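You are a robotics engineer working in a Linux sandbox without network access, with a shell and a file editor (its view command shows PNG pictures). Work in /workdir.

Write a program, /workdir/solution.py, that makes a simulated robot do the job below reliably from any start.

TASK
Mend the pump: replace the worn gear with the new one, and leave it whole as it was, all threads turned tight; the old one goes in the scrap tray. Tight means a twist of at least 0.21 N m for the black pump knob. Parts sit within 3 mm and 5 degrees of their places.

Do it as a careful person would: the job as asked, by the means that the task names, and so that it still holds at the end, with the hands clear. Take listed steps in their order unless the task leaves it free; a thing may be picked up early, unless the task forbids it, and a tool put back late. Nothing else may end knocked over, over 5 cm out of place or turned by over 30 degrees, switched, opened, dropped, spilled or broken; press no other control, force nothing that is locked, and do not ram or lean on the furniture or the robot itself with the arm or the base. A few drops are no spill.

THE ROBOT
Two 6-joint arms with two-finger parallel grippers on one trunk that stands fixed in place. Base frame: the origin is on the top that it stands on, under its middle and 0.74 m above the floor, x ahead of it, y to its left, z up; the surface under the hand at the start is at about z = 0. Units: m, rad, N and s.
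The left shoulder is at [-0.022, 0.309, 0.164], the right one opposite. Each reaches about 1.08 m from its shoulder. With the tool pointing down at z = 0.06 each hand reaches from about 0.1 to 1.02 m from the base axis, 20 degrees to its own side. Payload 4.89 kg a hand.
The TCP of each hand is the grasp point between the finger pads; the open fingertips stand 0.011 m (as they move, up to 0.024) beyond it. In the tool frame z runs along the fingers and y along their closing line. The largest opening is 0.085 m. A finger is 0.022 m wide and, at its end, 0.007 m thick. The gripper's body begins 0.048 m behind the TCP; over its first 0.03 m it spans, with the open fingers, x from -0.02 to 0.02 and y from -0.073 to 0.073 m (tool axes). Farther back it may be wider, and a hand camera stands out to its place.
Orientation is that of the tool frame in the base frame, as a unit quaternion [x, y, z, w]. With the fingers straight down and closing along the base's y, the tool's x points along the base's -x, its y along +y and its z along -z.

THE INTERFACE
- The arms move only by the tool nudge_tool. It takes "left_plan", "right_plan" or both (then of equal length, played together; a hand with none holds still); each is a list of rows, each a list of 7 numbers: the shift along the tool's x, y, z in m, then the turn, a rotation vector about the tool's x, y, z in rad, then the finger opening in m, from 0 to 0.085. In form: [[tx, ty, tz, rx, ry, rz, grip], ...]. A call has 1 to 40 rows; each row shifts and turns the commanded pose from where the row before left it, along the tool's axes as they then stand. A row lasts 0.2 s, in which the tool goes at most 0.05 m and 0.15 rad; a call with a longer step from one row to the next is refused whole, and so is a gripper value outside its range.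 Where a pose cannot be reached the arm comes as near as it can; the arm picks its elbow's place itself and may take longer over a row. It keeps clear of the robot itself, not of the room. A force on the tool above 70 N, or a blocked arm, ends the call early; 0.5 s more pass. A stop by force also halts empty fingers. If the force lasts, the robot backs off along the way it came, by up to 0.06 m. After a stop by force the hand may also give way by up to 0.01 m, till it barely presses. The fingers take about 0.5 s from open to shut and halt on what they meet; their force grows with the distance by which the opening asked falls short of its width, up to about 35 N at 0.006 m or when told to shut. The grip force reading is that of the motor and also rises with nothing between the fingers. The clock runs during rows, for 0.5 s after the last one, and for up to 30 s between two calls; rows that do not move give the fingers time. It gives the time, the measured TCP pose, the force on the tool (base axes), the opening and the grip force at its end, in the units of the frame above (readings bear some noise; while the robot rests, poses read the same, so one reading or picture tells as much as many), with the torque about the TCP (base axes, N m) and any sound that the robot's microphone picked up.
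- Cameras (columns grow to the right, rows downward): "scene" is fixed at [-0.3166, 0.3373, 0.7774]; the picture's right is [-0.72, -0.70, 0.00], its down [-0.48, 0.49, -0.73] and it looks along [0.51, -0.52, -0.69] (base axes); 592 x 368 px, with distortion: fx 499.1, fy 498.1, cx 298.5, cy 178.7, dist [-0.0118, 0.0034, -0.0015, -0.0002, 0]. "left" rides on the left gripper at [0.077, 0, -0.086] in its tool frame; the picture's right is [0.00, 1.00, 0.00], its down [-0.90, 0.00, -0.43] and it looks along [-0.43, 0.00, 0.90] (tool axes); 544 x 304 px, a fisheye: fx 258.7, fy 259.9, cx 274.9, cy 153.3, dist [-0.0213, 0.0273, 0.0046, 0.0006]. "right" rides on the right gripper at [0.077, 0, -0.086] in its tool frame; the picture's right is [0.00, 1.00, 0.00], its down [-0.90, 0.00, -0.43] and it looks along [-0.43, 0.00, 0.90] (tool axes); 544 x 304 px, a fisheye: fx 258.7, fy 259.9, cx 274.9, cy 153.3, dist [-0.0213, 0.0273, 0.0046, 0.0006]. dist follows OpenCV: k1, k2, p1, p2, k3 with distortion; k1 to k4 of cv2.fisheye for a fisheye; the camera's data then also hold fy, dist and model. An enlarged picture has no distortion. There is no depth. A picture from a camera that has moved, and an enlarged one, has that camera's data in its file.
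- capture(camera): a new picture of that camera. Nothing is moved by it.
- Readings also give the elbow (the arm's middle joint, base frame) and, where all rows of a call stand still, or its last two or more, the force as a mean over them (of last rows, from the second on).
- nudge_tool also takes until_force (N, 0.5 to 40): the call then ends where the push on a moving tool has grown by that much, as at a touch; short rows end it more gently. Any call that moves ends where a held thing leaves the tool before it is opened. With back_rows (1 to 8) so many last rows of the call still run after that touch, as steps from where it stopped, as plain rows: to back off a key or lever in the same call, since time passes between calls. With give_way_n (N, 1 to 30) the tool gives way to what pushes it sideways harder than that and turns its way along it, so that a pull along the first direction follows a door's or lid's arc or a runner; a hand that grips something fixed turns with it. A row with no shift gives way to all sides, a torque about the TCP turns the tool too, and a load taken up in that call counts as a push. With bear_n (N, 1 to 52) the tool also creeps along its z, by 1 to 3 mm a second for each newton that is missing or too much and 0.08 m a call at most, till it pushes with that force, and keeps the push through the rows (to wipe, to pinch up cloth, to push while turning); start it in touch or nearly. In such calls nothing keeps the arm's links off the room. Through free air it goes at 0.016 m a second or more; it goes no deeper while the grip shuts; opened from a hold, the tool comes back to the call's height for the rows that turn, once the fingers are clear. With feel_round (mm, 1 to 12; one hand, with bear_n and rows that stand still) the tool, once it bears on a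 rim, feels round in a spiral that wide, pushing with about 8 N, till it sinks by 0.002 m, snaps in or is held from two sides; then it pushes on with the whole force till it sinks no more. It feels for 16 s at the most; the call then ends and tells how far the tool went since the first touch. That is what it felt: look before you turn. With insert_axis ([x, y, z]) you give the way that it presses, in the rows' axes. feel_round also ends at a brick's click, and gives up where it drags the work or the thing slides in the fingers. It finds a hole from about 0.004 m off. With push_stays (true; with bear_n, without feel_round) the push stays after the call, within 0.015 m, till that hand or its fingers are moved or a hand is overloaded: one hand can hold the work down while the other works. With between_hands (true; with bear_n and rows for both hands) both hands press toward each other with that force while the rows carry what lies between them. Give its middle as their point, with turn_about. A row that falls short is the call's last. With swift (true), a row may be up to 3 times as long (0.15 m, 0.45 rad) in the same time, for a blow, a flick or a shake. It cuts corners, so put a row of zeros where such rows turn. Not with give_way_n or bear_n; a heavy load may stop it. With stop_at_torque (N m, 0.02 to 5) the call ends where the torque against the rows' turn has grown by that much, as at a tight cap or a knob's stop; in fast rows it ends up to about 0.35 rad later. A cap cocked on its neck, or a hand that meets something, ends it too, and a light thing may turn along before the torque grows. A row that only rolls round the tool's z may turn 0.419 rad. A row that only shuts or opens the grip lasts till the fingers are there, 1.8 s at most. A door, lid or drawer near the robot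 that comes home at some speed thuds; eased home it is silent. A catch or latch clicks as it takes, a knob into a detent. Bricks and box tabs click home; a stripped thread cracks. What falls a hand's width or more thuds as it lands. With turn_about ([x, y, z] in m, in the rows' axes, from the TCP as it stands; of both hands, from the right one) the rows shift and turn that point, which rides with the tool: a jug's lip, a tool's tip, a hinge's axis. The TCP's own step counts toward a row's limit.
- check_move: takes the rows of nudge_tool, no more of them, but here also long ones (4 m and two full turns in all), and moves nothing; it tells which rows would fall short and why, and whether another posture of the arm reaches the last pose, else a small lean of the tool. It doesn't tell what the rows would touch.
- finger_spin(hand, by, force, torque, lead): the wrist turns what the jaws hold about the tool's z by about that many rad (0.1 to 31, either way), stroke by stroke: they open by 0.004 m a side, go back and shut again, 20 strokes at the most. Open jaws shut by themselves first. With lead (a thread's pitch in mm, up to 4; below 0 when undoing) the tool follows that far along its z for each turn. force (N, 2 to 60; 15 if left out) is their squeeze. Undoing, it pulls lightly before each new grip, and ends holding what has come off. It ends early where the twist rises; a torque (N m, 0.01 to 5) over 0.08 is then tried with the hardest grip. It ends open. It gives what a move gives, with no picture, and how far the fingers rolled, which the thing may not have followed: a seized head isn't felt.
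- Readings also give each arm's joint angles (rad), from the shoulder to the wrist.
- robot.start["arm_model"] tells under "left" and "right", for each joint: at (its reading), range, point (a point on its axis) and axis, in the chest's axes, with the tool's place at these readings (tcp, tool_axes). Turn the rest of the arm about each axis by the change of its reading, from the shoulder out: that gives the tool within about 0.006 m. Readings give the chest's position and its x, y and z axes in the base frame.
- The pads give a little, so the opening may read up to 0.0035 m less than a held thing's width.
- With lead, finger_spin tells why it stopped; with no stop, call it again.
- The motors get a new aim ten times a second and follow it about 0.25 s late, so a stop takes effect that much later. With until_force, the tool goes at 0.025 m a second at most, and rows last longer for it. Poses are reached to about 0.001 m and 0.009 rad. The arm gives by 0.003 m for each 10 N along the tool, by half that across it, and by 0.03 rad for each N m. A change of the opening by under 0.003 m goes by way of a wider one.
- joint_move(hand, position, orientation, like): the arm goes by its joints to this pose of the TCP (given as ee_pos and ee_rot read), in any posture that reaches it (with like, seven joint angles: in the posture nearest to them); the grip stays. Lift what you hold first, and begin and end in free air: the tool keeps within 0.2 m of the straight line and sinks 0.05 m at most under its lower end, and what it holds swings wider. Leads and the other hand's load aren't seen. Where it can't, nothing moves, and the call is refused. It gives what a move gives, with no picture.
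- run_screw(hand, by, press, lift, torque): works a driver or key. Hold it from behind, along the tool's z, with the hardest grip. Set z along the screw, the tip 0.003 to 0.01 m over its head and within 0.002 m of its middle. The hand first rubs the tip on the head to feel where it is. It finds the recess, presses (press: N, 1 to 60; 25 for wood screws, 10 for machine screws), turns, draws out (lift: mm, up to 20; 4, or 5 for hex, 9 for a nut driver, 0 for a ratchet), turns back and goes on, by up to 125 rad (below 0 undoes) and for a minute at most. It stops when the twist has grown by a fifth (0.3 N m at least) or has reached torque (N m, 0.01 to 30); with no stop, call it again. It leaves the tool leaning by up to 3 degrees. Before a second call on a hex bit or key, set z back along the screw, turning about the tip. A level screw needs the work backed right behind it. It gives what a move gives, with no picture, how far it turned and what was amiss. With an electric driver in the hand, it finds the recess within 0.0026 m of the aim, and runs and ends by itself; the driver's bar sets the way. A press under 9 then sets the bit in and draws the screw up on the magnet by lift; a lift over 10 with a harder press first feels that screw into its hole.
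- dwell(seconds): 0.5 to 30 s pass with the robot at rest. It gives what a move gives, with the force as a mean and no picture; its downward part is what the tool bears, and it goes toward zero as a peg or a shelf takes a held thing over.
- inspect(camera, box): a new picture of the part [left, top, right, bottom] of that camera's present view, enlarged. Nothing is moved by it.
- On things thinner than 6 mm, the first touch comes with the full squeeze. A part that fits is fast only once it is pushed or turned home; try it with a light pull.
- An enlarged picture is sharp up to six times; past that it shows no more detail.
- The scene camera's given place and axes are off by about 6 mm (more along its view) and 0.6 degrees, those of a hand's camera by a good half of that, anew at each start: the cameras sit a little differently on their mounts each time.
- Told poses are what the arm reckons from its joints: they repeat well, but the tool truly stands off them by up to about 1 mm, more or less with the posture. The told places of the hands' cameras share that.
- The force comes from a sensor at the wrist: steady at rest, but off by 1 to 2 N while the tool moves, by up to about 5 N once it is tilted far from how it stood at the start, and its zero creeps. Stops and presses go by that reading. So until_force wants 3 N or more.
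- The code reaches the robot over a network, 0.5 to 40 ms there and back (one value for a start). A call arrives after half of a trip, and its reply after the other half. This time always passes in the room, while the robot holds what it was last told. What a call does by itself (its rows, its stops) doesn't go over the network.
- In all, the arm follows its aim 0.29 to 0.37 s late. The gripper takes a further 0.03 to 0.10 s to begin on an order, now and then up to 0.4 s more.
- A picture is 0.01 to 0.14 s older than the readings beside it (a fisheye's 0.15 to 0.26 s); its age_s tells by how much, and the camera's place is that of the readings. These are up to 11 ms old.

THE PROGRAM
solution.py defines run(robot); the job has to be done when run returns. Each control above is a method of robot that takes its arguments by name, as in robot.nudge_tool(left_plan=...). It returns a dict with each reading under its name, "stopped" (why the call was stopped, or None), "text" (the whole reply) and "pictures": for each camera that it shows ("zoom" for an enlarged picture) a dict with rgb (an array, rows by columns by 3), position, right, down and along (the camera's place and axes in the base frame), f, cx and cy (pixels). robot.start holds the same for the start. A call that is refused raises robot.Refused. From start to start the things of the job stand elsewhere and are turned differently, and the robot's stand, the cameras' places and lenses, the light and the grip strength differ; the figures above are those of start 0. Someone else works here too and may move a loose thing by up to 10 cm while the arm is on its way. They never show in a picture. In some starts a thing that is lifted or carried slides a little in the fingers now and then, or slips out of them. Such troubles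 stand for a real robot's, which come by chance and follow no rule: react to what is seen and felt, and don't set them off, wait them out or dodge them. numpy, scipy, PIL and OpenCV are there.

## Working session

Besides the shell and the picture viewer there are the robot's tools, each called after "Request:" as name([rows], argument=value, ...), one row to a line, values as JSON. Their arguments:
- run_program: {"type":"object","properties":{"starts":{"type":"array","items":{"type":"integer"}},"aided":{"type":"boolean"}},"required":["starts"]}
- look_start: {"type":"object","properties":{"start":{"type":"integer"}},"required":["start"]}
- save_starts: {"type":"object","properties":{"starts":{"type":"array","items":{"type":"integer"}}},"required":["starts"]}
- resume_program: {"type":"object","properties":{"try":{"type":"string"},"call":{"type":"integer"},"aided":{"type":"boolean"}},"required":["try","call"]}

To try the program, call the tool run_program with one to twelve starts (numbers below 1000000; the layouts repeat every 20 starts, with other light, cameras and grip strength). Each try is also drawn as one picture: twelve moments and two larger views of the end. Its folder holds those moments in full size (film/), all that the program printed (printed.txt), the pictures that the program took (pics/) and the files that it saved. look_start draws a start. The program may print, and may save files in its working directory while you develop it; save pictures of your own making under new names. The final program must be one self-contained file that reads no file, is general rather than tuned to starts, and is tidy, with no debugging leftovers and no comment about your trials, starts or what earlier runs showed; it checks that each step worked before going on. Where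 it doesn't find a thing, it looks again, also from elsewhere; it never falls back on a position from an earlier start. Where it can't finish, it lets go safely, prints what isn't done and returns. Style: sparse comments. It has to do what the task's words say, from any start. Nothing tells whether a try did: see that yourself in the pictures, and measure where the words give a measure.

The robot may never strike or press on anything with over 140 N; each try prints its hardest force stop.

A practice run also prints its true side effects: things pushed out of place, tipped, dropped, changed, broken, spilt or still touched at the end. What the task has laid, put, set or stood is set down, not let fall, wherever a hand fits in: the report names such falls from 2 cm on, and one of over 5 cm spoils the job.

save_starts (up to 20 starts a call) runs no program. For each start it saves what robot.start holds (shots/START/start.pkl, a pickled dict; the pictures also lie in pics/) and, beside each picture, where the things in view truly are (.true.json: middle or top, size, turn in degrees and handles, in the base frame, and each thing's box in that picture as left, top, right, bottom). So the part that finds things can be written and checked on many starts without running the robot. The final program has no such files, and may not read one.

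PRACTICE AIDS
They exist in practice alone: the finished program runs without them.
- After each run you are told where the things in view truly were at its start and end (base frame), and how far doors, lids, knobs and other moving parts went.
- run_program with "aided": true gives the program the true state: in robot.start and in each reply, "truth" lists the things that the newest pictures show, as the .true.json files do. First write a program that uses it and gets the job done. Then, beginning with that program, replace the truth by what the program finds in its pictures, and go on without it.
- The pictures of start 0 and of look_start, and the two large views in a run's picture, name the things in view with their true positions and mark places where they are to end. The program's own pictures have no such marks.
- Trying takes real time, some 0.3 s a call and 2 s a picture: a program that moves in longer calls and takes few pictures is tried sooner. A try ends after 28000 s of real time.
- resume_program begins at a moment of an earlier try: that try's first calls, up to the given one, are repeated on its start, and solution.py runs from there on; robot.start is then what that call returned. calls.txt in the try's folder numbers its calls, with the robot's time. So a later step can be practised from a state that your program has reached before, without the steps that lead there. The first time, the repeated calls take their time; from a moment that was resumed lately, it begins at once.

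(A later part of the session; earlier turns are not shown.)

```bash
cd /workdir && cat lg.sh && ls -d runs/* tries/* 2>/dev/null | tail -10; ls; W=170 ./lg.sh 020_start55 645 745 | head -110
```

```text
#!/bin/bash
# lg.sh run from [to] : compact log
grep -v "^    truth" runs/$1/log.txt | awk -v a=${2:-0} -v b=${3:-99999} '/^#/{n=substr($1,2)+0} n>=a && n<=b' | sed 's/stopped in row \([0-9]*\) ([a-z]* hand): TOUCH.*/TOUCH\1/; s/can<route<reach //; s/hand would fall short: //; s/  */ /g; s/\[ /[/g' | cut -c1-${W:-185} | awk '/^ no/{n++; if(n<=1)print; next}{if(n>1)print " (" n " refusals)"; n=0; print}' | grep -v "regrip_knob\|on_thread\|unscrew<remove_knob<<\|screw_down<fit"
runs/019_start55
runs/019_start56
runs/020_start40
runs/020_start41
runs/020_start42
runs/020_start44
runs/020_start46
runs/020_start49
runs/020_start53
runs/020_start55
build.sh
dbg.py
dev0.py
dev1.py
e1.py
e2.py
e3.py
e4.py
e5.py
e6.py
lg.sh
lib0.py
mock.py
mockall.sh
mockr.sh
mont.py
old
p_drag.py
p_drop.py
p_flip.py
p_move.py
pics
runs
shots
solution.py
src
start0
stats.py
t1.py
t10.py
t11.py
t12.py
t13.py
t14.py
t2.py
t3.py
t4.py
t5.py
t6.py
t7.py
t8.py
t9.py
t_list.py
#646 t952 r play<go<reach | [222.7 -245.8 165.1] y13.6 t0.2 u0.24 gap85.2 f[0. 0.5 -0.2] tw-0.03 
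 fit_freely fit_freely<examine<locate #647 knob n3 spot [330.01 -219.85 15.25] -> 0.98 [330.3 -219.7 0.3] y-20.1 t1.4 axis [0.02 0.02 1. ] mid [330.54 -219.5 15.52]
 true: [([0.192, 0.142, 0.012], 9.0, 0), ([0.33, -0.22, 0.012], -141.0, 0)]
 MISPLACE knob [88. -4.63 0. ]
#649 t962 r play<go<reach | [418.9 -224.1 91.8] y43.2 t0.1 u0.75 gap52.4 f[-0. 0.4 0.1] tw-0.02 
 match look<pick<pick #650 knob 0.57 [435. -240.1 0. ] y35.0 t0.0
 refine look<pick<pick #650 knob 0.00 [435. -240.1 0. ] y35.0 t0.0
#652 t967 r play<go<reach | [329.9 -240. 419.9] y-0.0 t16.0 u-0.00 gap85.2 f[0.2 0. 0.2] tw-0.04 
#655 t970 r play<go<reach | [329.8 -30.3 420.2] y0.0 t25.7 u-0.00 gap85.2 f[0.1 0.8 0.8] tw-0.04 
 spots likely_spots<locate<pick #656 knob [(array([328., -224., 12.]), 0.59), (array([112., -356., 36.]), 0.32), (array([528., -564., 36.]), 0.31), (array([504., -512., 8
#658 t974 r play<go<reach | [220.2 -248.4 161.9] y12.7 t0.1 u0.22 gap85.2 f[0.1 0.6 0. ] tw-0.01 
#661 t977 r play<go<reach | [317.4 -333.7 161.6] y84.2 t0.3 u1.47 gap85.2 f[-0. 0.3 0.1] tw-0.03 
#664 t980 r play<go<reach | [428.2 -269.1 161.7] y155.8 t0.3 u2.72 gap85.2 f[-0.4 0.4 0.1] tw-0.03 
 fit_freely fit_freely<examine<locate #665 knob n3 spot [328. -224. 12.] -> 0.99 [330.2 -219.9 0.6] y160.6 t1.5 axis [0.02 0.01 1. ] mid [330.52 -219.7 15.85]
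 true: [([0.192, 0.142, 0.012], 9.0, 0), ([0.33, -0.22, 0.012], -141.0, 0)]
#667 t991 r play<go<reach | [330.7 -220.1 91. ] y125.9 t0.1 u2.20 gap52.4 f[-0.2 0.2 0.2] tw-0.02 
 match look<pick<pick #668 knob 0.46 [338.1 -228.6 0. ] y15.0 t0.0
 refine look<pick<pick #668 knob 0.12 [338.1 -228.9 0. ] y9.8 t0.0
#669 t992 r play<go<grasp | [330.7 -219.6 69.1] y126.0 t0.1 u2.20 gap52.4 f[0.5 0.1 0.2] tw-0.02 
#670 t995 r play<feel<grasp | [330.4 -219.8 29.5] y126.0 t0.1 u2.20 gap52.4 f[0. 0.4 0.3] tw-0.02 
#671 t996 r play<go<grasp | [330.5 -219.8 29.6] y126.0 t0.1 u2.20 gap52.4 f[-0. 0.4 0.3] tw-0.02 
#672 t998 r play<set_grip<grasp | [330.5 -219.8 29.6] y126.0 t0.1 u2.20 gap31.6 f[0.3 0.2 0.2] tw-0.02 
#673 t999 r play<feel<lift | [330.7 -219.7 41.2] y126.0 t0.1 u2.20 gap31.6 f[-0.1 0.5 -0.9] tw-0.03 
#675 t1006 r play<go<reach | [320.5 -289.7 64.9] y-98.9 t0.2 u-1.73 gap31.6 f[-0.1 0.4 -0.3] tw-0.03 
#676 t1009 r play<feel<set_down | [320.7 -289.6 29.3] y-99.5 t0.3 u-1.74 gap31.6 f[0.4 -0.1 1. ] tw-0.02 TOUCH9
#677 t1010 r play<set_grip<release | [320.7 -289.6 29.3] y-99.5 t0.3 u-1.74 gap46.4 f[0.3 -0.3 0.5] tw-0.02 
#678 t1012 r play<go<release | [320.1 -289.3 79.3] y-99.5 t0.3 u-1.74 gap46.4 f[-0.2 0. -0.4] tw-0.02 
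#680 t1016 r play<go<reach | [209.7 -288.5 165.8] y-0.9 t0.2 u-0.02 gap85.2 f[0.1 0.2 -0.3] tw-0.03 
#683 t1019 r play<go<reach | [283.7 -394.3 165.6] y71.0 t0.2 u1.24 gap85.2 f[-0.1 0.3 -0.1] tw-0.02 
#686 t1023 r play<go<reach | [407.9 -356.9 165.9] y142.4 t0.2 u2.49 gap85.2 f[-0.4 0.3 -0.1] tw-0.03 
 fit_freely fit_freely<examine<locate #687 knob n3 spot [319.98 -290.09 15.25] -> 0.98 [320.7 -289.8 -0.1] y-65.8 t0.7 axis [-0. 0.01 1. ] mid [320.7 -289.62 15.1 ]
 true: [([0.192, 0.142, 0.012], 9.0, 0), ([0.32, -0.29, 0.012], -6.0, 0)]
#689 t1034 r play<go<reach | [320.9 -289.2 91.3] y142.4 t0.2 u2.49 gap52.4 f[-0.1 0.2 -0.1] tw-0.02 
 match look<pick<pick #690 knob 0.50 [320.7 -290.1 0. ] y55.0 t0.0
 refine look<pick<pick #690 knob 0.90 [320.6 -289.8 -0. ] y54.4 t0.0
#691 t1035 r play<go<grasp | [321.1 -290.1 69.5] y142.4 t0.1 u2.49 gap52.4 f[-0.6 -0.4 0.2] tw-0.02 
#692 t1038 r play<feel<grasp | [320.9 -290.1 28.9] y142.6 t0.1 u2.49 gap52.4 f[-0.3 0.1 0.3] tw-0.02 
#693 t1039 r play<go<grasp | [320.9 -290.1 29. ] y142.6 t0.1 u2.49 gap52.4 f[-0.4 -0. 0.5] tw-0.01 
#694 t1040 r play<set_grip<grasp | [320.8 -290.1 29.2] y142.6 t0.1 u2.49 gap31.6 f[-1.2 0.3 2.1] tw-0.02 
#695 t1042 r play<feel<lift | [320.8 -290. 40. ] y142.6 t0.1 u2.49 gap31.6 f[0. -0.3 -0.9] tw-0.04 
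#697 t1049 r play<go<reach | [390.6 -299.9 63.9] y-83.4 t0.2 u-1.45 gap31.6 f[-0.2 -0.1 -0.3] tw-0.03 
#698 t1052 r play<feel<set_down | [390.6 -300.2 29.3] y-83.4 t0.2 u-1.45 gap31.6 f[0.3 0.1 1.2] tw-0.01 TOUCH9
#699 t1053 r play<set_grip<release | [390.5 -300.2 29.2] y-83.4 t0.2 u-1.45 gap46.4 f[-0.2 0.2 0.4] tw-0.02 
#700 t1055 r play<go<release | [390.3 -300.2 79.5] y-83.4 t0.2 u-1.45 gap46.4 f[-0.4 -0.2 -0.6] tw-0.03 
#702 t1059 r play<go<reach | [280.2 -295.7 165.4] y-2.6 t0.2 u-0.05 gap85.2 f[-0.1 0.4 -0.1] tw-0.03 
#705 t1062 r play<go<reach | [351.5 -403.1 165.3] y69.1 t0.3 u1.21 gap85.2 f[-0.4 0. 0. ] tw-0.03 
#708 t1065 r play<go<reach | [475.4 -369.5 165.8] y140.7 t0.2 u2.46 gap85.2 f[-0.2 -0.1 -0.3] tw-0.02 
 fit_freely fit_freely<examine<locate #709 knob n3 spot [390.04 -300.34 15.25] -> 0.98 [390.6 -300.8 0.3] y-111.7 t1.4 axis [-0.02 0.02 1. ] mid [390.39 -300.55 15.55]
 true: [([0.192, 0.142, 0.012], 9.0, 0), ([0.39, -0.301, 0.012], 128.0, 0)]
#711 t1080 r play<go<reach | [390.1 -300.4 90.9] y141.2 t0.1 u2.46 gap52.4 f[-0.3 -0.1 -0.1] tw-0.02 
 match look<pick<pick #712 knob 0.48 [399.3 -310.3 0. ] y10.0 t0.0
 refine look<pick<pick #712 knob 0.18 [397.3 -309.4 0. ] y10.2 t0.0
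#713 t1081 r play<go<grasp | [390.3 -301.3 69.3] y140.8 t0.0 u2.46 gap52.4 f[-0.3 -0.1 0.5] tw-0.01 
#714 t1084 r play<feel<grasp | [389.9 -300.8 28.3] y140.7 t0.1 u2.46 gap52.4 f[0.1 0.1 0.3] tw-0.01 
#715 t1085 r play<go<grasp | [390. -300.8 28.3] y140.7 t0.0 u2.46 gap52.4 f[0.2 0.3 0.4] tw-0.01 
#716 t1087 r play<set_grip<grasp | [390. -300.8 28.2] y140.7 t0.0 u2.46 gap30.8 f[0.1 0.3 0.4] tw-0.01 
#717 t1088 r play<feel<lift | [390.1 -300.8 40.1] y140.7 t0.1 u2.46 gap30.8 f[0.1 -0.2 -0.2] tw-0.04 
#719 t1096 r play<go<reach | [459.6 -290.4 63.5] y-84.9 t0.1 u-1.48 gap30.8 f[-0.1 0.1 -0.2] tw-0.02 
#720 t1098 r play<feel<set_down | [459.9 -290.2 27.7] y-84.9 t0.1 u-1.48 gap30.8 f[0.6 -0.5 1.5] tw-0.01 TOUCH9
#721 t1099 r play<set_grip<release | [459.8 -290.2 27.7] y-84.9 t0.1 u-1.48 gap45.6 f[0. -0.1 0.4] tw-0.01 
#722 t1101 r play<go<release | [459.6 -290.1 77.9] y-84.9 t0.1 u-1.48 gap45.6 f[-0.4 0. 0. ] tw-0.03 
#724 t1105 r play<go<reach | [350.1 -289. 165.2] y-0.5 t0.3 u-0.01 gap85.2 f[-0.1 -0.1 -0.3] tw-0.03 
#727 t1108 r play<go<reach | [424.4 -393.8 165.2] y71.2 t0.3 u1.24 gap85.2 f[-0.4 0.4 -0.1] tw-0.02 
#730 t1111 r play<go<reach | [476.5 -347.7 214.8] y105.4 t0.1 u1.84 gap85.2 f[-0.3 -0. -0.5] tw-0.03 
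#733 t1114 r play<go<reach | [410.8 -323. 215. ] y33.9 t0.1 u0.59 gap85.2 f[-0.3 -0.2 -0.3] tw-0.02 
 fit_freely fit_freely<examine<locate #734 knob n4 spot [459.99 -289.85 15.25] -> 0.98 [459.4 -290.2 0.5] y142.8 t1.0 axis [0.02 -0.01 1. ] mid [459.61 -290.34 15.71]
 true: [([0.192, 0.142, 0.012], 9.0, 0), ([0.459, -0.29, 0.012], -98.0, 0)]
#736 t1131 r play<go<reach | [459.2 -290.9 90.9] y33.9 t0.1 u0.59 gap52.4 f[-0.1 -0.1 0.3] tw-0.02 
 match look<pick<pick #737 knob 0.89 [459.6 -290.3 0. ] y20.0 t0.0
 refine look<pick<pick #737 knob 0.92 [459.7 -290.3 -0. ] y22.3 t0.0
#738 t1132 r play<go<grasp | [459.4 -290.6 69.1] y33.9 t0.1 u0.59 gap52.4 f[0.1 0.4 0.5] tw-0.01 
#739 t1135 r play<feel<grasp | [459.8 -290.9 29.6] y33.9 t0.1 u0.59 gap52.4 f[-0.2 0.3 0.1] tw-0.01 
#740 t1136 r play<go<grasp | [459.7 -290.9 29.7] y33.9 t0.1 u0.59 gap52.4 f[-0.2 0.3 0.1] tw-0.02 
#741 t1137 r play<set_grip<grasp | [459.7 -290.9 29.6] y33.9 t0.1 u0.59 gap30.8 f[-0.3 0.7 0.2] tw-0.02 
#742 t1139 r play<feel<lift | [459.2 -290.7 41. ] y33.9 t0.1 u0.59 gap30.8 f[0. 0. -0.2] tw-0.03 
#744 t1141 r play<go<reach | [460. -290.1 65.7] y33.9 t0.1 u0.59 gap30.8 f[-0. -0.2 -0.6] tw-0.04 
#745 t1144 r play<feel<set_down | [460.7 -290.2 29.2] y33.9 t0.2 u0.59 gap30.8 f[-0.2 -0.6 1.6] tw-0.03 TOUCH9
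```

```bash
cd /workdir && cat src/b2_scene.py && cat dbg.py
```

```text
def log_colour(rgb):
    return np.log(cv2.GaussianBlur(rgb.astype(np.float32), (0, 0), 0.7) + 8)


def table_tint(rgb):
    c = log_colour(rgb)
    green = c[..., 1] - 0.5 * (c[..., 0] + c[..., 2])
    return np.median(c[green > np.percentile(green, 75)], 0)


def colours(view):
    """Masks by colour, judged against the green table top."""
    c = log_colour(view.rgb) - view.tint
    r, b, light = c[..., 0] - c[..., 1], c[..., 2] - c[..., 1], c.mean(-1)
    table = (np.abs(r + b) < 0.13) & (np.abs(r - b) < 0.25) & (light > -0.85)
    masks = {"table": table,
             "white": ~table & (np.abs(r - b) < 0.3) & (light > -0.25),
             "black": ~table * (np.abs(r - b) < 0.25) * np.clip(0.5 - light / 0.7, 0, 1),
             "blue": (b - r > 0.17) & (b > 0.24) & (light < 0.45) & (light > -0.9),
             "brown": (r - b > 0.2) & (r < 0.65) & (b < 0.1),
             "red": (r > 0.45) & (c[..., 0] > -0.4)}
    return {name: mask.astype(np.float32) for name, mask in masks.items()}


def pixels_to(mask):
    return cv2.distanceTransform((~mask).astype(np.uint8), cv2.DIST_L2, 5)


def ring_share(mask, at, radius):
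    a = np.arange(48) * PI / 24
    return map_coordinates(mask, [at[1] + radius * np.sin(a), at[0] + radius * np.cos(a)], order=0).mean()


def sighting(views, shape):
    """The rough pose of the patch on the table that best has the shape's colour and size, or None."""
    half, res, found = 0.7, 0.002, []
    for view in views:
        centre, masks = np.r_[view.eye[:2], 0.8 * shape.top], colours(view)
        patch, seen = view.plan(masks[shape.colour], centre, half, res)
        table = view.plan(masks["table"], centre, half, res)[0] * seen
        for outline in cv2.findContours(((patch > 0.5) & seen).astype(np.uint8), cv2.RETR_EXTERNAL,
                                        cv2.CHAIN_APPROX_SIMPLE)[0]:
            at, (a, b), angle = cv2.minAreaRect(outline)
            size = cv2.contourArea(outline) * res ** 2 / shape.area
            long, share = max(a, b) * res / (2 * shape.radius), ring_share(table, at, max(a, b) * 0.6 + 3)
            p = np.r_[centre[:2] + np.array(at) * res - half, 0]
            if 0.3 < size < 3 and 0.6 < long < 1.7 and share > 0.35:
                cost = 0.5 * abs(np.log(size)) - share + apart(p, view.eye)
                found.append((cost, frame(p, np.radians(angle + 90 * (b > a)))))
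    return cheapest(found)


def pump_sighting(views):
    """The rough pose of two black knobs on a white cover that stand at their true height, or None."""
    centre, half, res = np.array([0.3, 0, COVER_Z + 0.016]), 0.6, 0.002
    spots, white, table = 0, 0, 0
    for view in views:
        masks = colours(view)
        dark, seen = view.plan(-np.log(view.rgb.mean(-1) + 40).astype(np.float32), centre, half, res)
        spots = spots + (cv2.GaussianBlur(dark, (0, 0), 4) - cv2.GaussianBlur(dark, (0, 0), 9)) * seen / len(views)
        white = np.maximum(white, view.plan(masks["white"], centre, half, res)[0])
        table = np.maximum(table, view.plan(masks["table"], centre * [1, 1, 0], half, res)[0])
    peaks = np.argwhere((spots == cv2.dilate(spots, np.ones((15, 15)))) & (spots > 0.05))[:, ::-1]
    found = []
    for i, a in enumerate(peaks):
        for b in peaks[:i]:
            miss = abs(np.linalg.norm(a - b) * res - 2 * STUD_OUT)
            middle = (a + b) / 2
            if miss < 0.01 and ring_share(white, middle, 4) > 0.7 and ring_share(table, middle, 0.115 / res) > 0.45:
                score = min(spots[a[1], a[0]], spots[b[1], b[0]]) - 10 * miss
                found.append((-score, frame([*(centre[:2] + middle * res - half), 0], np.arctan2(*(a - b)[::-1]))))
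    return cheapest(found)


class Thing:
    """Something on the table; home is the place that it has in the whole pump."""

    def __init__(self, shape, pose, home=None):
        self.shape, self.pose, self.home = shape, pose, home

    def distance(self, X):
        return self.shape.distance(apply(inv(self.pose), X))

    def middle(self):
        return apply(self.pose, self.shape.middle)

    def points(self):
        return apply(self.pose, self.shape.points)

    def upright(self):
        return tilt_of(self.pose) < 0.01


class Skyline:
    """How high the things stand over each spot of the table, each of them grown sideways by spread."""
    RES, HALF = 0.002, 450

    def __init__(self, things, spread):
        self.top = np.zeros((2 * self.HALF + 1,) * 2, np.float32)
        hulls = [apply(thing.pose, block.hull) for thing in things for block in thing.shape.blocks]
        for X in sorted(hulls, key=lambda X: X[:, 2].max()):
            cv2.fillConvexPoly(self.top, cv2.convexHull(self.cell(X)), X[:, 2].max())
        size = 2 * round(spread / self.RES) + 1
        self.top = cv2.dilate(self.top, cv2.getStructuringElement(cv2.MORPH_ELLIPSE, (size, size)))

    def cell(self, X):
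        return np.round(X[..., :2] / self.RES + self.HALF).clip(0, 2 * self.HALF).astype(np.int32)

    def gaps(self, X):
        i = self.cell(X)
        return X[..., 2] - self.top[i[..., 1], i[..., 0]]

    def gap(self, X):
        """How far the lowest of the points is above it."""
        return self.gaps(X).min()

    def margin(self, X):
        i = self.cell(X)
        return pixels_to(self.top != 0)[i[..., 1], i[..., 0]] * self.RES


class Table:
    """Maps of the bare table top, and of the room beside the leaning leaflet and the walls."""
    CENTRE, HALF, RES = np.array([0.3, 0.0, 0.0]), 0.8, 0.004
    LEANS, HEIGHT = [(0.5, -0.15, 0), (0.5, 0.15, 0)], 0.28

    def __init__(self, views, known):
        g = np.arange(round(2 * self.HALF / self.RES) + 1) * self.RES - self.HALF
        cells = self.CENTRE + np.stack(np.broadcast_arrays(g, g[:, None], 0), -1)
        bare = pale = shown = False
        for view in views:
            masks = colours(view)
            table, seen = view.plan(masks["table"], self.CENTRE, self.HALF, self.RES)
            bare, shown = bare | (table > 0.5) & seen, shown | seen
            pale = pale | (view.plan(masks["white"], self.CENTRE, self.HALF, self.RES)[0] > 0.5) & seen
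        gap = np.min([thing.distance(cells) for thing in known], 0)
        top = cv2.medianBlur((bare | (gap < 0.012)).astype(np.uint8), 3).astype(bool)
        self.bare = -self.distance_from(top)
        self.corner = cells[self.bare > 0.04].max(0)[:2] + 0.028
        tall = ((pale | ~shown) & ~bare & (gap > 0.012) & (cells[..., 0] > 0.15)).astype(np.uint8)
        tall = cv2.morphologyEx(tall, cv2.MORPH_OPEN, np.ones((3, 3)))
        _, label, stats, _ = cv2.connectedComponentsWithStats(tall)
        tall = (stats[label, cv2.CC_STAT_AREA] * self.RES ** 2 > 0.004) & (label > 0)
        tall = cv2.morphologyEx(tall.astype(np.uint8), cv2.MORPH_CLOSE, np.ones((31, 31))).astype(bool) & ~bare
        self.free = self.distance_from(tall) - 0.002

    def distance_from(self, mask):
        return (pixels_to(mask) - pixels_to(~mask)) * self.RES

    def cell(self, X):
        i = np.round((X - self.CENTRE + self.HALF)[..., :2] / self.RES).astype(int).clip(0, len(self.bare) - 1)
        return i[..., 1], i[..., 0]

    def margin(self, X):
        """How far inside the bare top; negative outside."""
        return self.bare[self.cell(X)]

    def room(self, X):
        gaps = [self.free[self.cell(X - X[..., 2:] * lean)] for lean in self.LEANS]
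        return np.minimum(np.where(X[..., 2] > self.HEIGHT, 1, np.min(gaps, 0)), (self.corner - X[..., :2]).min(-1))


def outline_mask(view, shape, pose, scale=1.0):
    mask = np.zeros(np.round(np.array(view.rgb.shape[:2]) * scale).astype(int), np.uint8)
    for block in shape.blocks:
        uv = (view.project(apply(pose, block.hull)) + 0.5) * scale - 0.5
        cv2.fillConvexPoly(mask, cv2.convexHull((uv.clip(-5000, 5000) * 16).astype(np.int32)), 1, shift=4)
    return mask


def likeness(view, shape, others):
    """How much each pixel looks like the part, from -1 to 1; 0 on other things of its colour."""
    like = 2 * colours(view)[shape.colour] - 1
    for thing in others:
        if thing.shape.colour == shape.colour:
            like[(outline_mask(view, thing.shape, thing.pose) > 0) & (like > 0)] = 0
    return like


def spots(views, shape, others, table):
    """Points in space where the views agree on a patch of the part's colour and size, with their strength."""
    half, res, levels = 0.7, 0.004, np.arange(0.012, 0.1, 0.012)
    images = [np.maximum(likeness(view, shape, others), 0) for view in views]
    size, layers = 0.5 * np.sqrt(shape.area / PI) / res, []
    for z in levels:
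        flat, seen = np.array([view.plan(image, table.CENTRE + z * UP, half, res)
                               for view, image in zip(views, images)]).swapaxes(0, 1)
        share = (flat * seen).sum(0) / np.maximum(seen.sum(0), 1.5)
        layers.append(cv2.GaussianBlur(share, (0, 0), size) - cv2.GaussianBlur(share, (0, 0), 3 * size) - 0.5 * z)
    strength = np.max(layers, 0)
    i, j = np.nonzero((strength == cv2.dilate(strength, np.ones((int(4 * size),) * 2))) & (strength > 0.15))
    X = table.CENTRE + np.c_[j * res - half, i * res - half, levels[np.argmax(layers, 0)[i, j]]]
    keep = (table.margin(X) > -0.015) & (table.room(X * [1, 1, 0]) > 0) & (apart(X.T, (0, 0)) > 0.06)
    return list(zip(X[keep], (strength[i, j] - 0.2 * (table.margin(X) < 0.01))[keep]))


class Patch:
    """What a close view tells of a part near a spot: where its colour is, and how far each way of edge is."""

    def __init__(self, view, shape, spot, others):
        self.view, self.shape = view, shape
        depth = (spot - view.eye) @ view.pose[:3, 2]
        self.scale = depth / view.f[0] / (np.sqrt(shape.area) / 40)
        size = outline_mask(view, shape, frame(spot), self.scale).shape[::-1]
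        like = cv2.resize(likeness(view, shape, others), size, interpolation=cv2.INTER_AREA)
        if shape.round:
            like = cv2.morphologyEx(like, cv2.MORPH_CLOSE, cv2.getStructuringElement(cv2.MORPH_ELLIPSE, (11, 11)))
        uv = (np.dstack(np.meshgrid(*map(np.arange, size))) + 0.5) / self.scale - 0.5
        rays = np.dstack([(uv - view.c) / view.f, np.ones(like.shape)]) @ view.pose[:3, :3].T
        self.like = like * view.sees(view.eye + depth * rays)
        self.gaps = edge_gaps(view.rgb) * depth / view.f[0]

    def cover(self, pose):
        return self.like[outline_mask(self.view, self.shape, pose, self.scale) > 0].sum() / 1600

    def creases(self, pose):
        return self.shape.creases(*np.round(10 * unit(apply(inv(pose), self.view.eye) - self.shape.middle)))

    def support(self, pose, skyline):
        """How many of the part's edge points nothing hides, and how many of those the picture bears out."""
        X = apply(pose, self.creases(pose)[0])
        rays = X + (self.view.eye - X) * np.linspace(0.015, 0.4, 30)[:, None, None]
        shown = self.view.sees(X) & (skyline.gaps(rays) > 0).all(0)
        return shown.sum(), (self.hits(pose, 0.001)[shown] > 0).sum()

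    def hits(self, pose, reach):
        """For each edge point of the part, how near the picture has an edge that runs the same way, from 0 to 1."""
        X, along = self.creases(pose)
        uv, ahead = self.view.project(apply(pose, np.array([X, X + 0.001 * along])))
        way = np.round(np.arctan2(*(ahead - uv).T[::-1]) / PI * 12).astype(int) % 12
        u, v = np.round(uv).astype(int).clip(0, np.array(self.gaps.shape[:0:-1]) - 1).T
        return np.maximum(1 - self.gaps[way, v, u] / reach, 0)


def edge_gaps(rgb):
    """For twelve directions, each pixel's distance from the nearest sharp edge that runs about that way."""
    c = cv2.GaussianBlur(np.log(rgb.astype(np.float32) + 60), (0, 0), 1.5)
    dx, dy = (cv2.Sobel(c, cv2.CV_32F, k, 1 - k) for k in (1, 0))
    level = 1000 * max(0.05, 3.5 * np.median(np.hypot(dx, dy).max(-1)))
    edges = cv2.Canny(*((1000 * d).astype(np.int16) for d in (dx, dy)), level, 2 * level, L2gradient=True) > 0
    way = 0.5 * np.arctan2(2 * (dx * dy).sum(-1), (dx * dx - dy * dy).sum(-1)) + PI / 2
    return np.array([pixels_to(edges & (np.abs(wrap(way - a, PI)) <= 0.3)) for a in np.arange(12) * PI / 12])


def fit_freely(views, shape, spot, others):
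    """The pose, in any attitude, in which the part best fits the views, and the share of its edges that they show."""
    patches, skyline = [Patch(view, shape, spot, others) for view in views], Skyline(others, 0)
    random, size = np.random.default_rng(0), np.sqrt(shape.area)
    full = np.mean([len(shape.creases(*sight)[0]) for sight in np.eye(3) + 1])

    def score(T, step):
        pose = T @ frame(-shape.middle)
        edges = [(patch.hits(pose, max(0.2 * size * step, 0.001)) - 0.3).sum() / full for patch in patches]
        colour = [patch.cover(pose) for patch in patches]
        gaps = skyline.gaps(apply(pose, shape.points))
        unreal = 10 * np.clip(gaps.min(), 0, 0.01) + np.mean(gaps < -0.003)
        return (2 - 1.5 * step) * np.mean(edges) + (0.3 + 0.7 * step) * np.mean(colour) - unreal

    def climb(T, step, count):
        best = score(T, step)
        for _ in range(count):
            d = random.normal(size=6) * step * random.uniform(0.2, 1) * (random.random(6) < 0.5)
            trial = moved(T, d * ([0.4 * shape.radius] * 3 + [0.5] * 3))
            best, T = max((best, T), (score(trial, step), trial), key=lambda pair: pair[0])
        return best, T

    def twins(T):
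        """T, T turned over and T laid level, each with its lobes turned three ways."""
        level = [pitched(frame(pos(T), yaw_of(pitched(T, tilt))), tilt) for tilt in (0, PI)]
        return [moved(U, [0, 0, 0, 0, 0, spin * shape.period / 3]) for U in (T, pitched(T, PI), *level)
                for spin in range(3 if shape.round else 1)]

    pool = [pitched(frame(spot, yaw), tilt) for tilt in np.linspace(0, PI, 5) for yaw in np.arange(10) * PI / 5]
    for step, count, keep in ((1, 40, 16), (0.5, 100, 4), (0.25, 80, 10), (0.12, 150, 3), (0.04, 200, 1)):
        pool = [T for _, T in sorted((climb(T, step, count) for T in pool), key=lambda pair: -pair[0])[:keep]]
        if step == 0.5:
            pool = [U for T in pool for U in twins(T)]
        elif step == 0.12:
            pool += [pitched(T, PI) for T in pool]
    pose = pool[0] @ frame(-shape.middle)
    shown, borne_out = np.sum([patch.support(pose, skyline) for patch in patches], 0)
    return borne_out / max(shown, full), pose




import sys, time, traceback
np.set_printoptions(suppress=True, linewidth=200, precision=2)
_shots = []; _truth = [None]
_log = open('log.txt', 'w'); _n = [0]; _t0 = time.time(); _T = [0]
def L(*a):
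    print(*a, file=_log, flush=True)
def who(k=2):
    f = sys._getframe(k); out = []
    while f and len(out) < 3:
        if f.f_code.co_name not in ('<genexpr>', '<lambda>', '<listcomp>', 'work', 'run', 'w', 'travel'): out.append(f.f_code.co_name)
        f = f.f_back
    return '<'.join(out)
def F(T): return '%s y%.1f t%.1f' % ((pos(T) * 1000).round(1), np.degrees(yaw_of(T)), np.degrees(tilt_of(T)))
_read = Arm.read
def read(h, r):
    _read(h, r); _T[0] = r['time']; h.force = np.array(r.get(h.side + '_mean force', r[h.side + '_contact_force'])); h.twist = r[h.side + '_torque'][2]
    std = {'head pan, tilt', 'stopped', 'text', 'time', 'truth', 'pictures', 'chest position', 'chest axes', 'arm_model'}
    extra = {k: v for k, v in r.items() if k not in std and not k.startswith(('left_', 'right_', 'stopped')) and 'allow a turn' not in k}
    st = (r['stopped'] or '').replace('the force on the tool changed by as much as was asked', 'TOUCH').replace('the commanded pose now lies on the row', '')[:140]
    L('#%d t%.0f %s %s | %s u%.2f gap%.1f f%s tw%.2f %s %s' % (_n[0], r['time'], h.side[0], who(3), F(h.pose), h.unwound(h.pose), h.gap * 1000, h.force.round(1), h.twist, st, extra or ''), 'elb %s %s' % (np.round(r['left_elbow'][:2], 3).tolist(), h.elbow(h.pose)[:2].round(3).tolist()) if h.side == 'left' else '')
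Arm.read = read
def wrapf(name, show):
    f = globals()[name]
    def w(*a, **k):
        r = f(*a, **k)
        if 'calibrate' not in who(): L('   ', name, who(), show(r, a))
        return r
    globals()[name] = w
wrapf('match', lambda r, a: '#%d %s %.2f %s' % (_n[0], a[1].name, r[0], F(r[1])))
wrapf('refine', lambda r, a: '#%d %s %.2f %s' % (_n[0], a[1].name, r[0], F(inv(a[0].hand) @ r[1] if len(a) > 3 else r[1])))
wrapf('calibrate', lambda r, a: '%s %s %s' % (r[0] * 1000, [F(T) for T in r[1]], np.round(r[2], 2)))
wrapf('sighting', lambda r, a: '#%d %s %s' % (_n[0], a[1].name, r is not None and F(r)))
wrapf('pump_sighting', lambda r, a: r is not None and F(r))
wrapf('fit_freely', lambda r, a: '#%d %s n%d spot %s -> %.2f %s axis %s mid %s' % (_n[0], a[1].name, len(a[0]), a[2] * 1000, r[0], F(r[1]), r[1][:3, 2], apply(r[1], a[1].middle) * 1000))
_ff = fit_freely
_data = []
def fit_freely(views, shape, spot, others):
    r = _ff(views, shape, spot, others)
    tr = [t for t in _truth[0] or [] if shape.name.split()[-1] in t['name'] and (shape.name in t['name'] or 'gear' not in shape.name)]
    L('    true:', [(t.get('centre'), t.get('yaw'), t.get('tilt')) for t in tr])
    _data.append(('fit', _n[0], views, shape.name, spot, [(t.shape.name, t.pose) for t in others], r, tr)); _dump()
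    return r
_sp = spots
def spots(views, shape, others, table):
    r = _sp(views, shape, others, table)
    _data.append(('spots', _n[0], list(views), shape.name, table, [(t.shape.name, t.pose) for t in others], r, _truth[0])); _dump()
    return r
def _dump():
    import pickle
    d = _data.pop()
    d = d[:2] + ([dict(v.__dict__) for v in d[2]], d[3], dict(bare=d[4].bare.astype(np.float16), room=d[4].free.astype(np.float16)) if d[0] == 'spots' else d[4]) + d[5:]
    for v in d[2]: v['rgb'] = cv2.imencode('.jpg', v['rgb'][..., ::-1], [cv2.IMWRITE_JPEG_QUALITY, 98, cv2.IMWRITE_JPEG_SAMPLING_FACTOR, cv2.IMWRITE_JPEG_SAMPLING_FACTOR_444])[1]
    with open('data.pkl', 'ab') as f: pickle.dump(d, f)
wrapf('spots', lambda r, a: '#%d %s %s' % (_n[0], a[1].name, [((p * 1000).round(), round(float(s), 2)) for p, s in sorted(r, key=lambda f: -f[1])[:6]]))
class Proxy:
    def __init__(s, r): s._r = r
    def __getattr__(s, k):
        f = getattr(s._r, k)
        if k in ('start', 'Refused'): return f
        def w(**a):
            _n[0] += 1
            r = f(**a)
            if k in ('capture', 'inspect'): _shots.append(_n[0]); _truth[0] = r.get('truth')
            if k == 'check_move' and 'short' in r['text']: L('    no', who(), r['text'][:110].replace('\n', ' '))
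            if r.get('truth') and k in ('capture',): L('    truth', [(t['name'][-9:], t.get('centre', t.get('top')), t.get('yaw'), t.get('tilt')) for t in r['truth']])
            return r
        return w
_run = run
_slip = Job.after_slip
def after_slip(s, part):
    print('SLIP', part.shape.name, '#%d' % _n[0], F(part.pose)); return _slip(s, part)
Job.after_slip = after_slip
_work = Job.work
def work(j):
    try: _work(j)
    except Exception: L(traceback.format_exc()); raise
Job.work = work
def run(robot):
    try: _run(Proxy(robot))
    except Exception: L(traceback.format_exc()); print(traceback.format_exc()[-600:])
    print('calls', _n[0], 'robot s %.0f' % _T[0], 'real s %.0f' % (time.time() - _t0))
```

```bash
cd /workdir && ls runs/020_start55/pics | wc -l; ls runs/020_start55/pics | sed -n '1,400p' | grep png | tail -30; grep -n "inspect" runs/020_start55/calls.txt | tail -32 | cut -c1-120; cat mont.py
```

```text
228
742_zoom.png
745_zoom.png
758_zoom.png
761_zoom.png
764_zoom.png
768_zoom.png
781_zoom.png
784_zoom.png
787_zoom.png
790_zoom.png
793_zoom.png
807_zoom.png
810_zoom.png
813_zoom.png
816_zoom.png
819_zoom.png
833_zoom.png
836_zoom.png
839_zoom.png
842_zoom.png
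845_zoom.png
858_zoom.png
861_zoom.png
864_zoom.png
867_zoom.png
871_zoom.png
884_zoom.png
887_zoom.png
890_zoom.png
893_zoom.png
681:681 1016.0 s inspect
684:684 1019.4 s inspect
687:687 1022.8 s inspect
690:690 1034.0 s inspect
703:703 1058.6 s inspect
706:706 1062.0 s inspect
709:709 1065.4 s inspect
712:712 1079.8 s inspect
725:725 1104.7 s inspect
728:728 1108.1 s inspect
731:731 1110.9 s inspect
734:734 1114.3 s inspect
737:737 1131.0 s inspect
750:750 1149.2 s inspect
753:753 1152.6 s inspect
756:756 1158.5 s inspect
759:759 1161.9 s inspect
762:762 1178.9 s inspect
775:775 1197.6 s inspect
778:778 1201.0 s inspect
781:781 1203.8 s inspect
784:784 1207.2 s inspect
787:787 1221.5 s inspect
800:800 1239.8 s inspect
803:803 1243.2 s inspect
806:806 1249.2 s inspect
809:809 1252.6 s inspect
812:812 1270.2 s inspect
825:825 1289.0 s inspect
828:828 1292.4 s inspect
831:831 1295.2 s inspect
834:834 1298.6 s inspect
import sys
from PIL import Image, ImageDraw
def mont(files, out, cols=3, scale=1.0, label=True):
    ims=[Image.open(f).convert('RGB') for f in files]
    ims=[im.resize((int(im.width*scale),int(im.height*scale)),Image.LANCZOS) for im in ims]
    w=max(i.width for i in ims); h=max(i.height for i in ims)
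    rows=(len(ims)+cols-1)//cols
    M=Image.new('RGB',(w*cols,h*rows))
    for i,im in enumerate(ims):
        if label: ImageDraw.Draw(im).text((3,3),files[i].split('runs/')[-1].replace('/pics',''),fill=(255,255,0))
        M.paste(im,((i%cols)*w,(i//cols)*h))
    M.save(out)
if __name__=='__main__':
    mont(sys.argv[4:],sys.argv[1],int(sys.argv[2]),float(sys.argv[3]))
```

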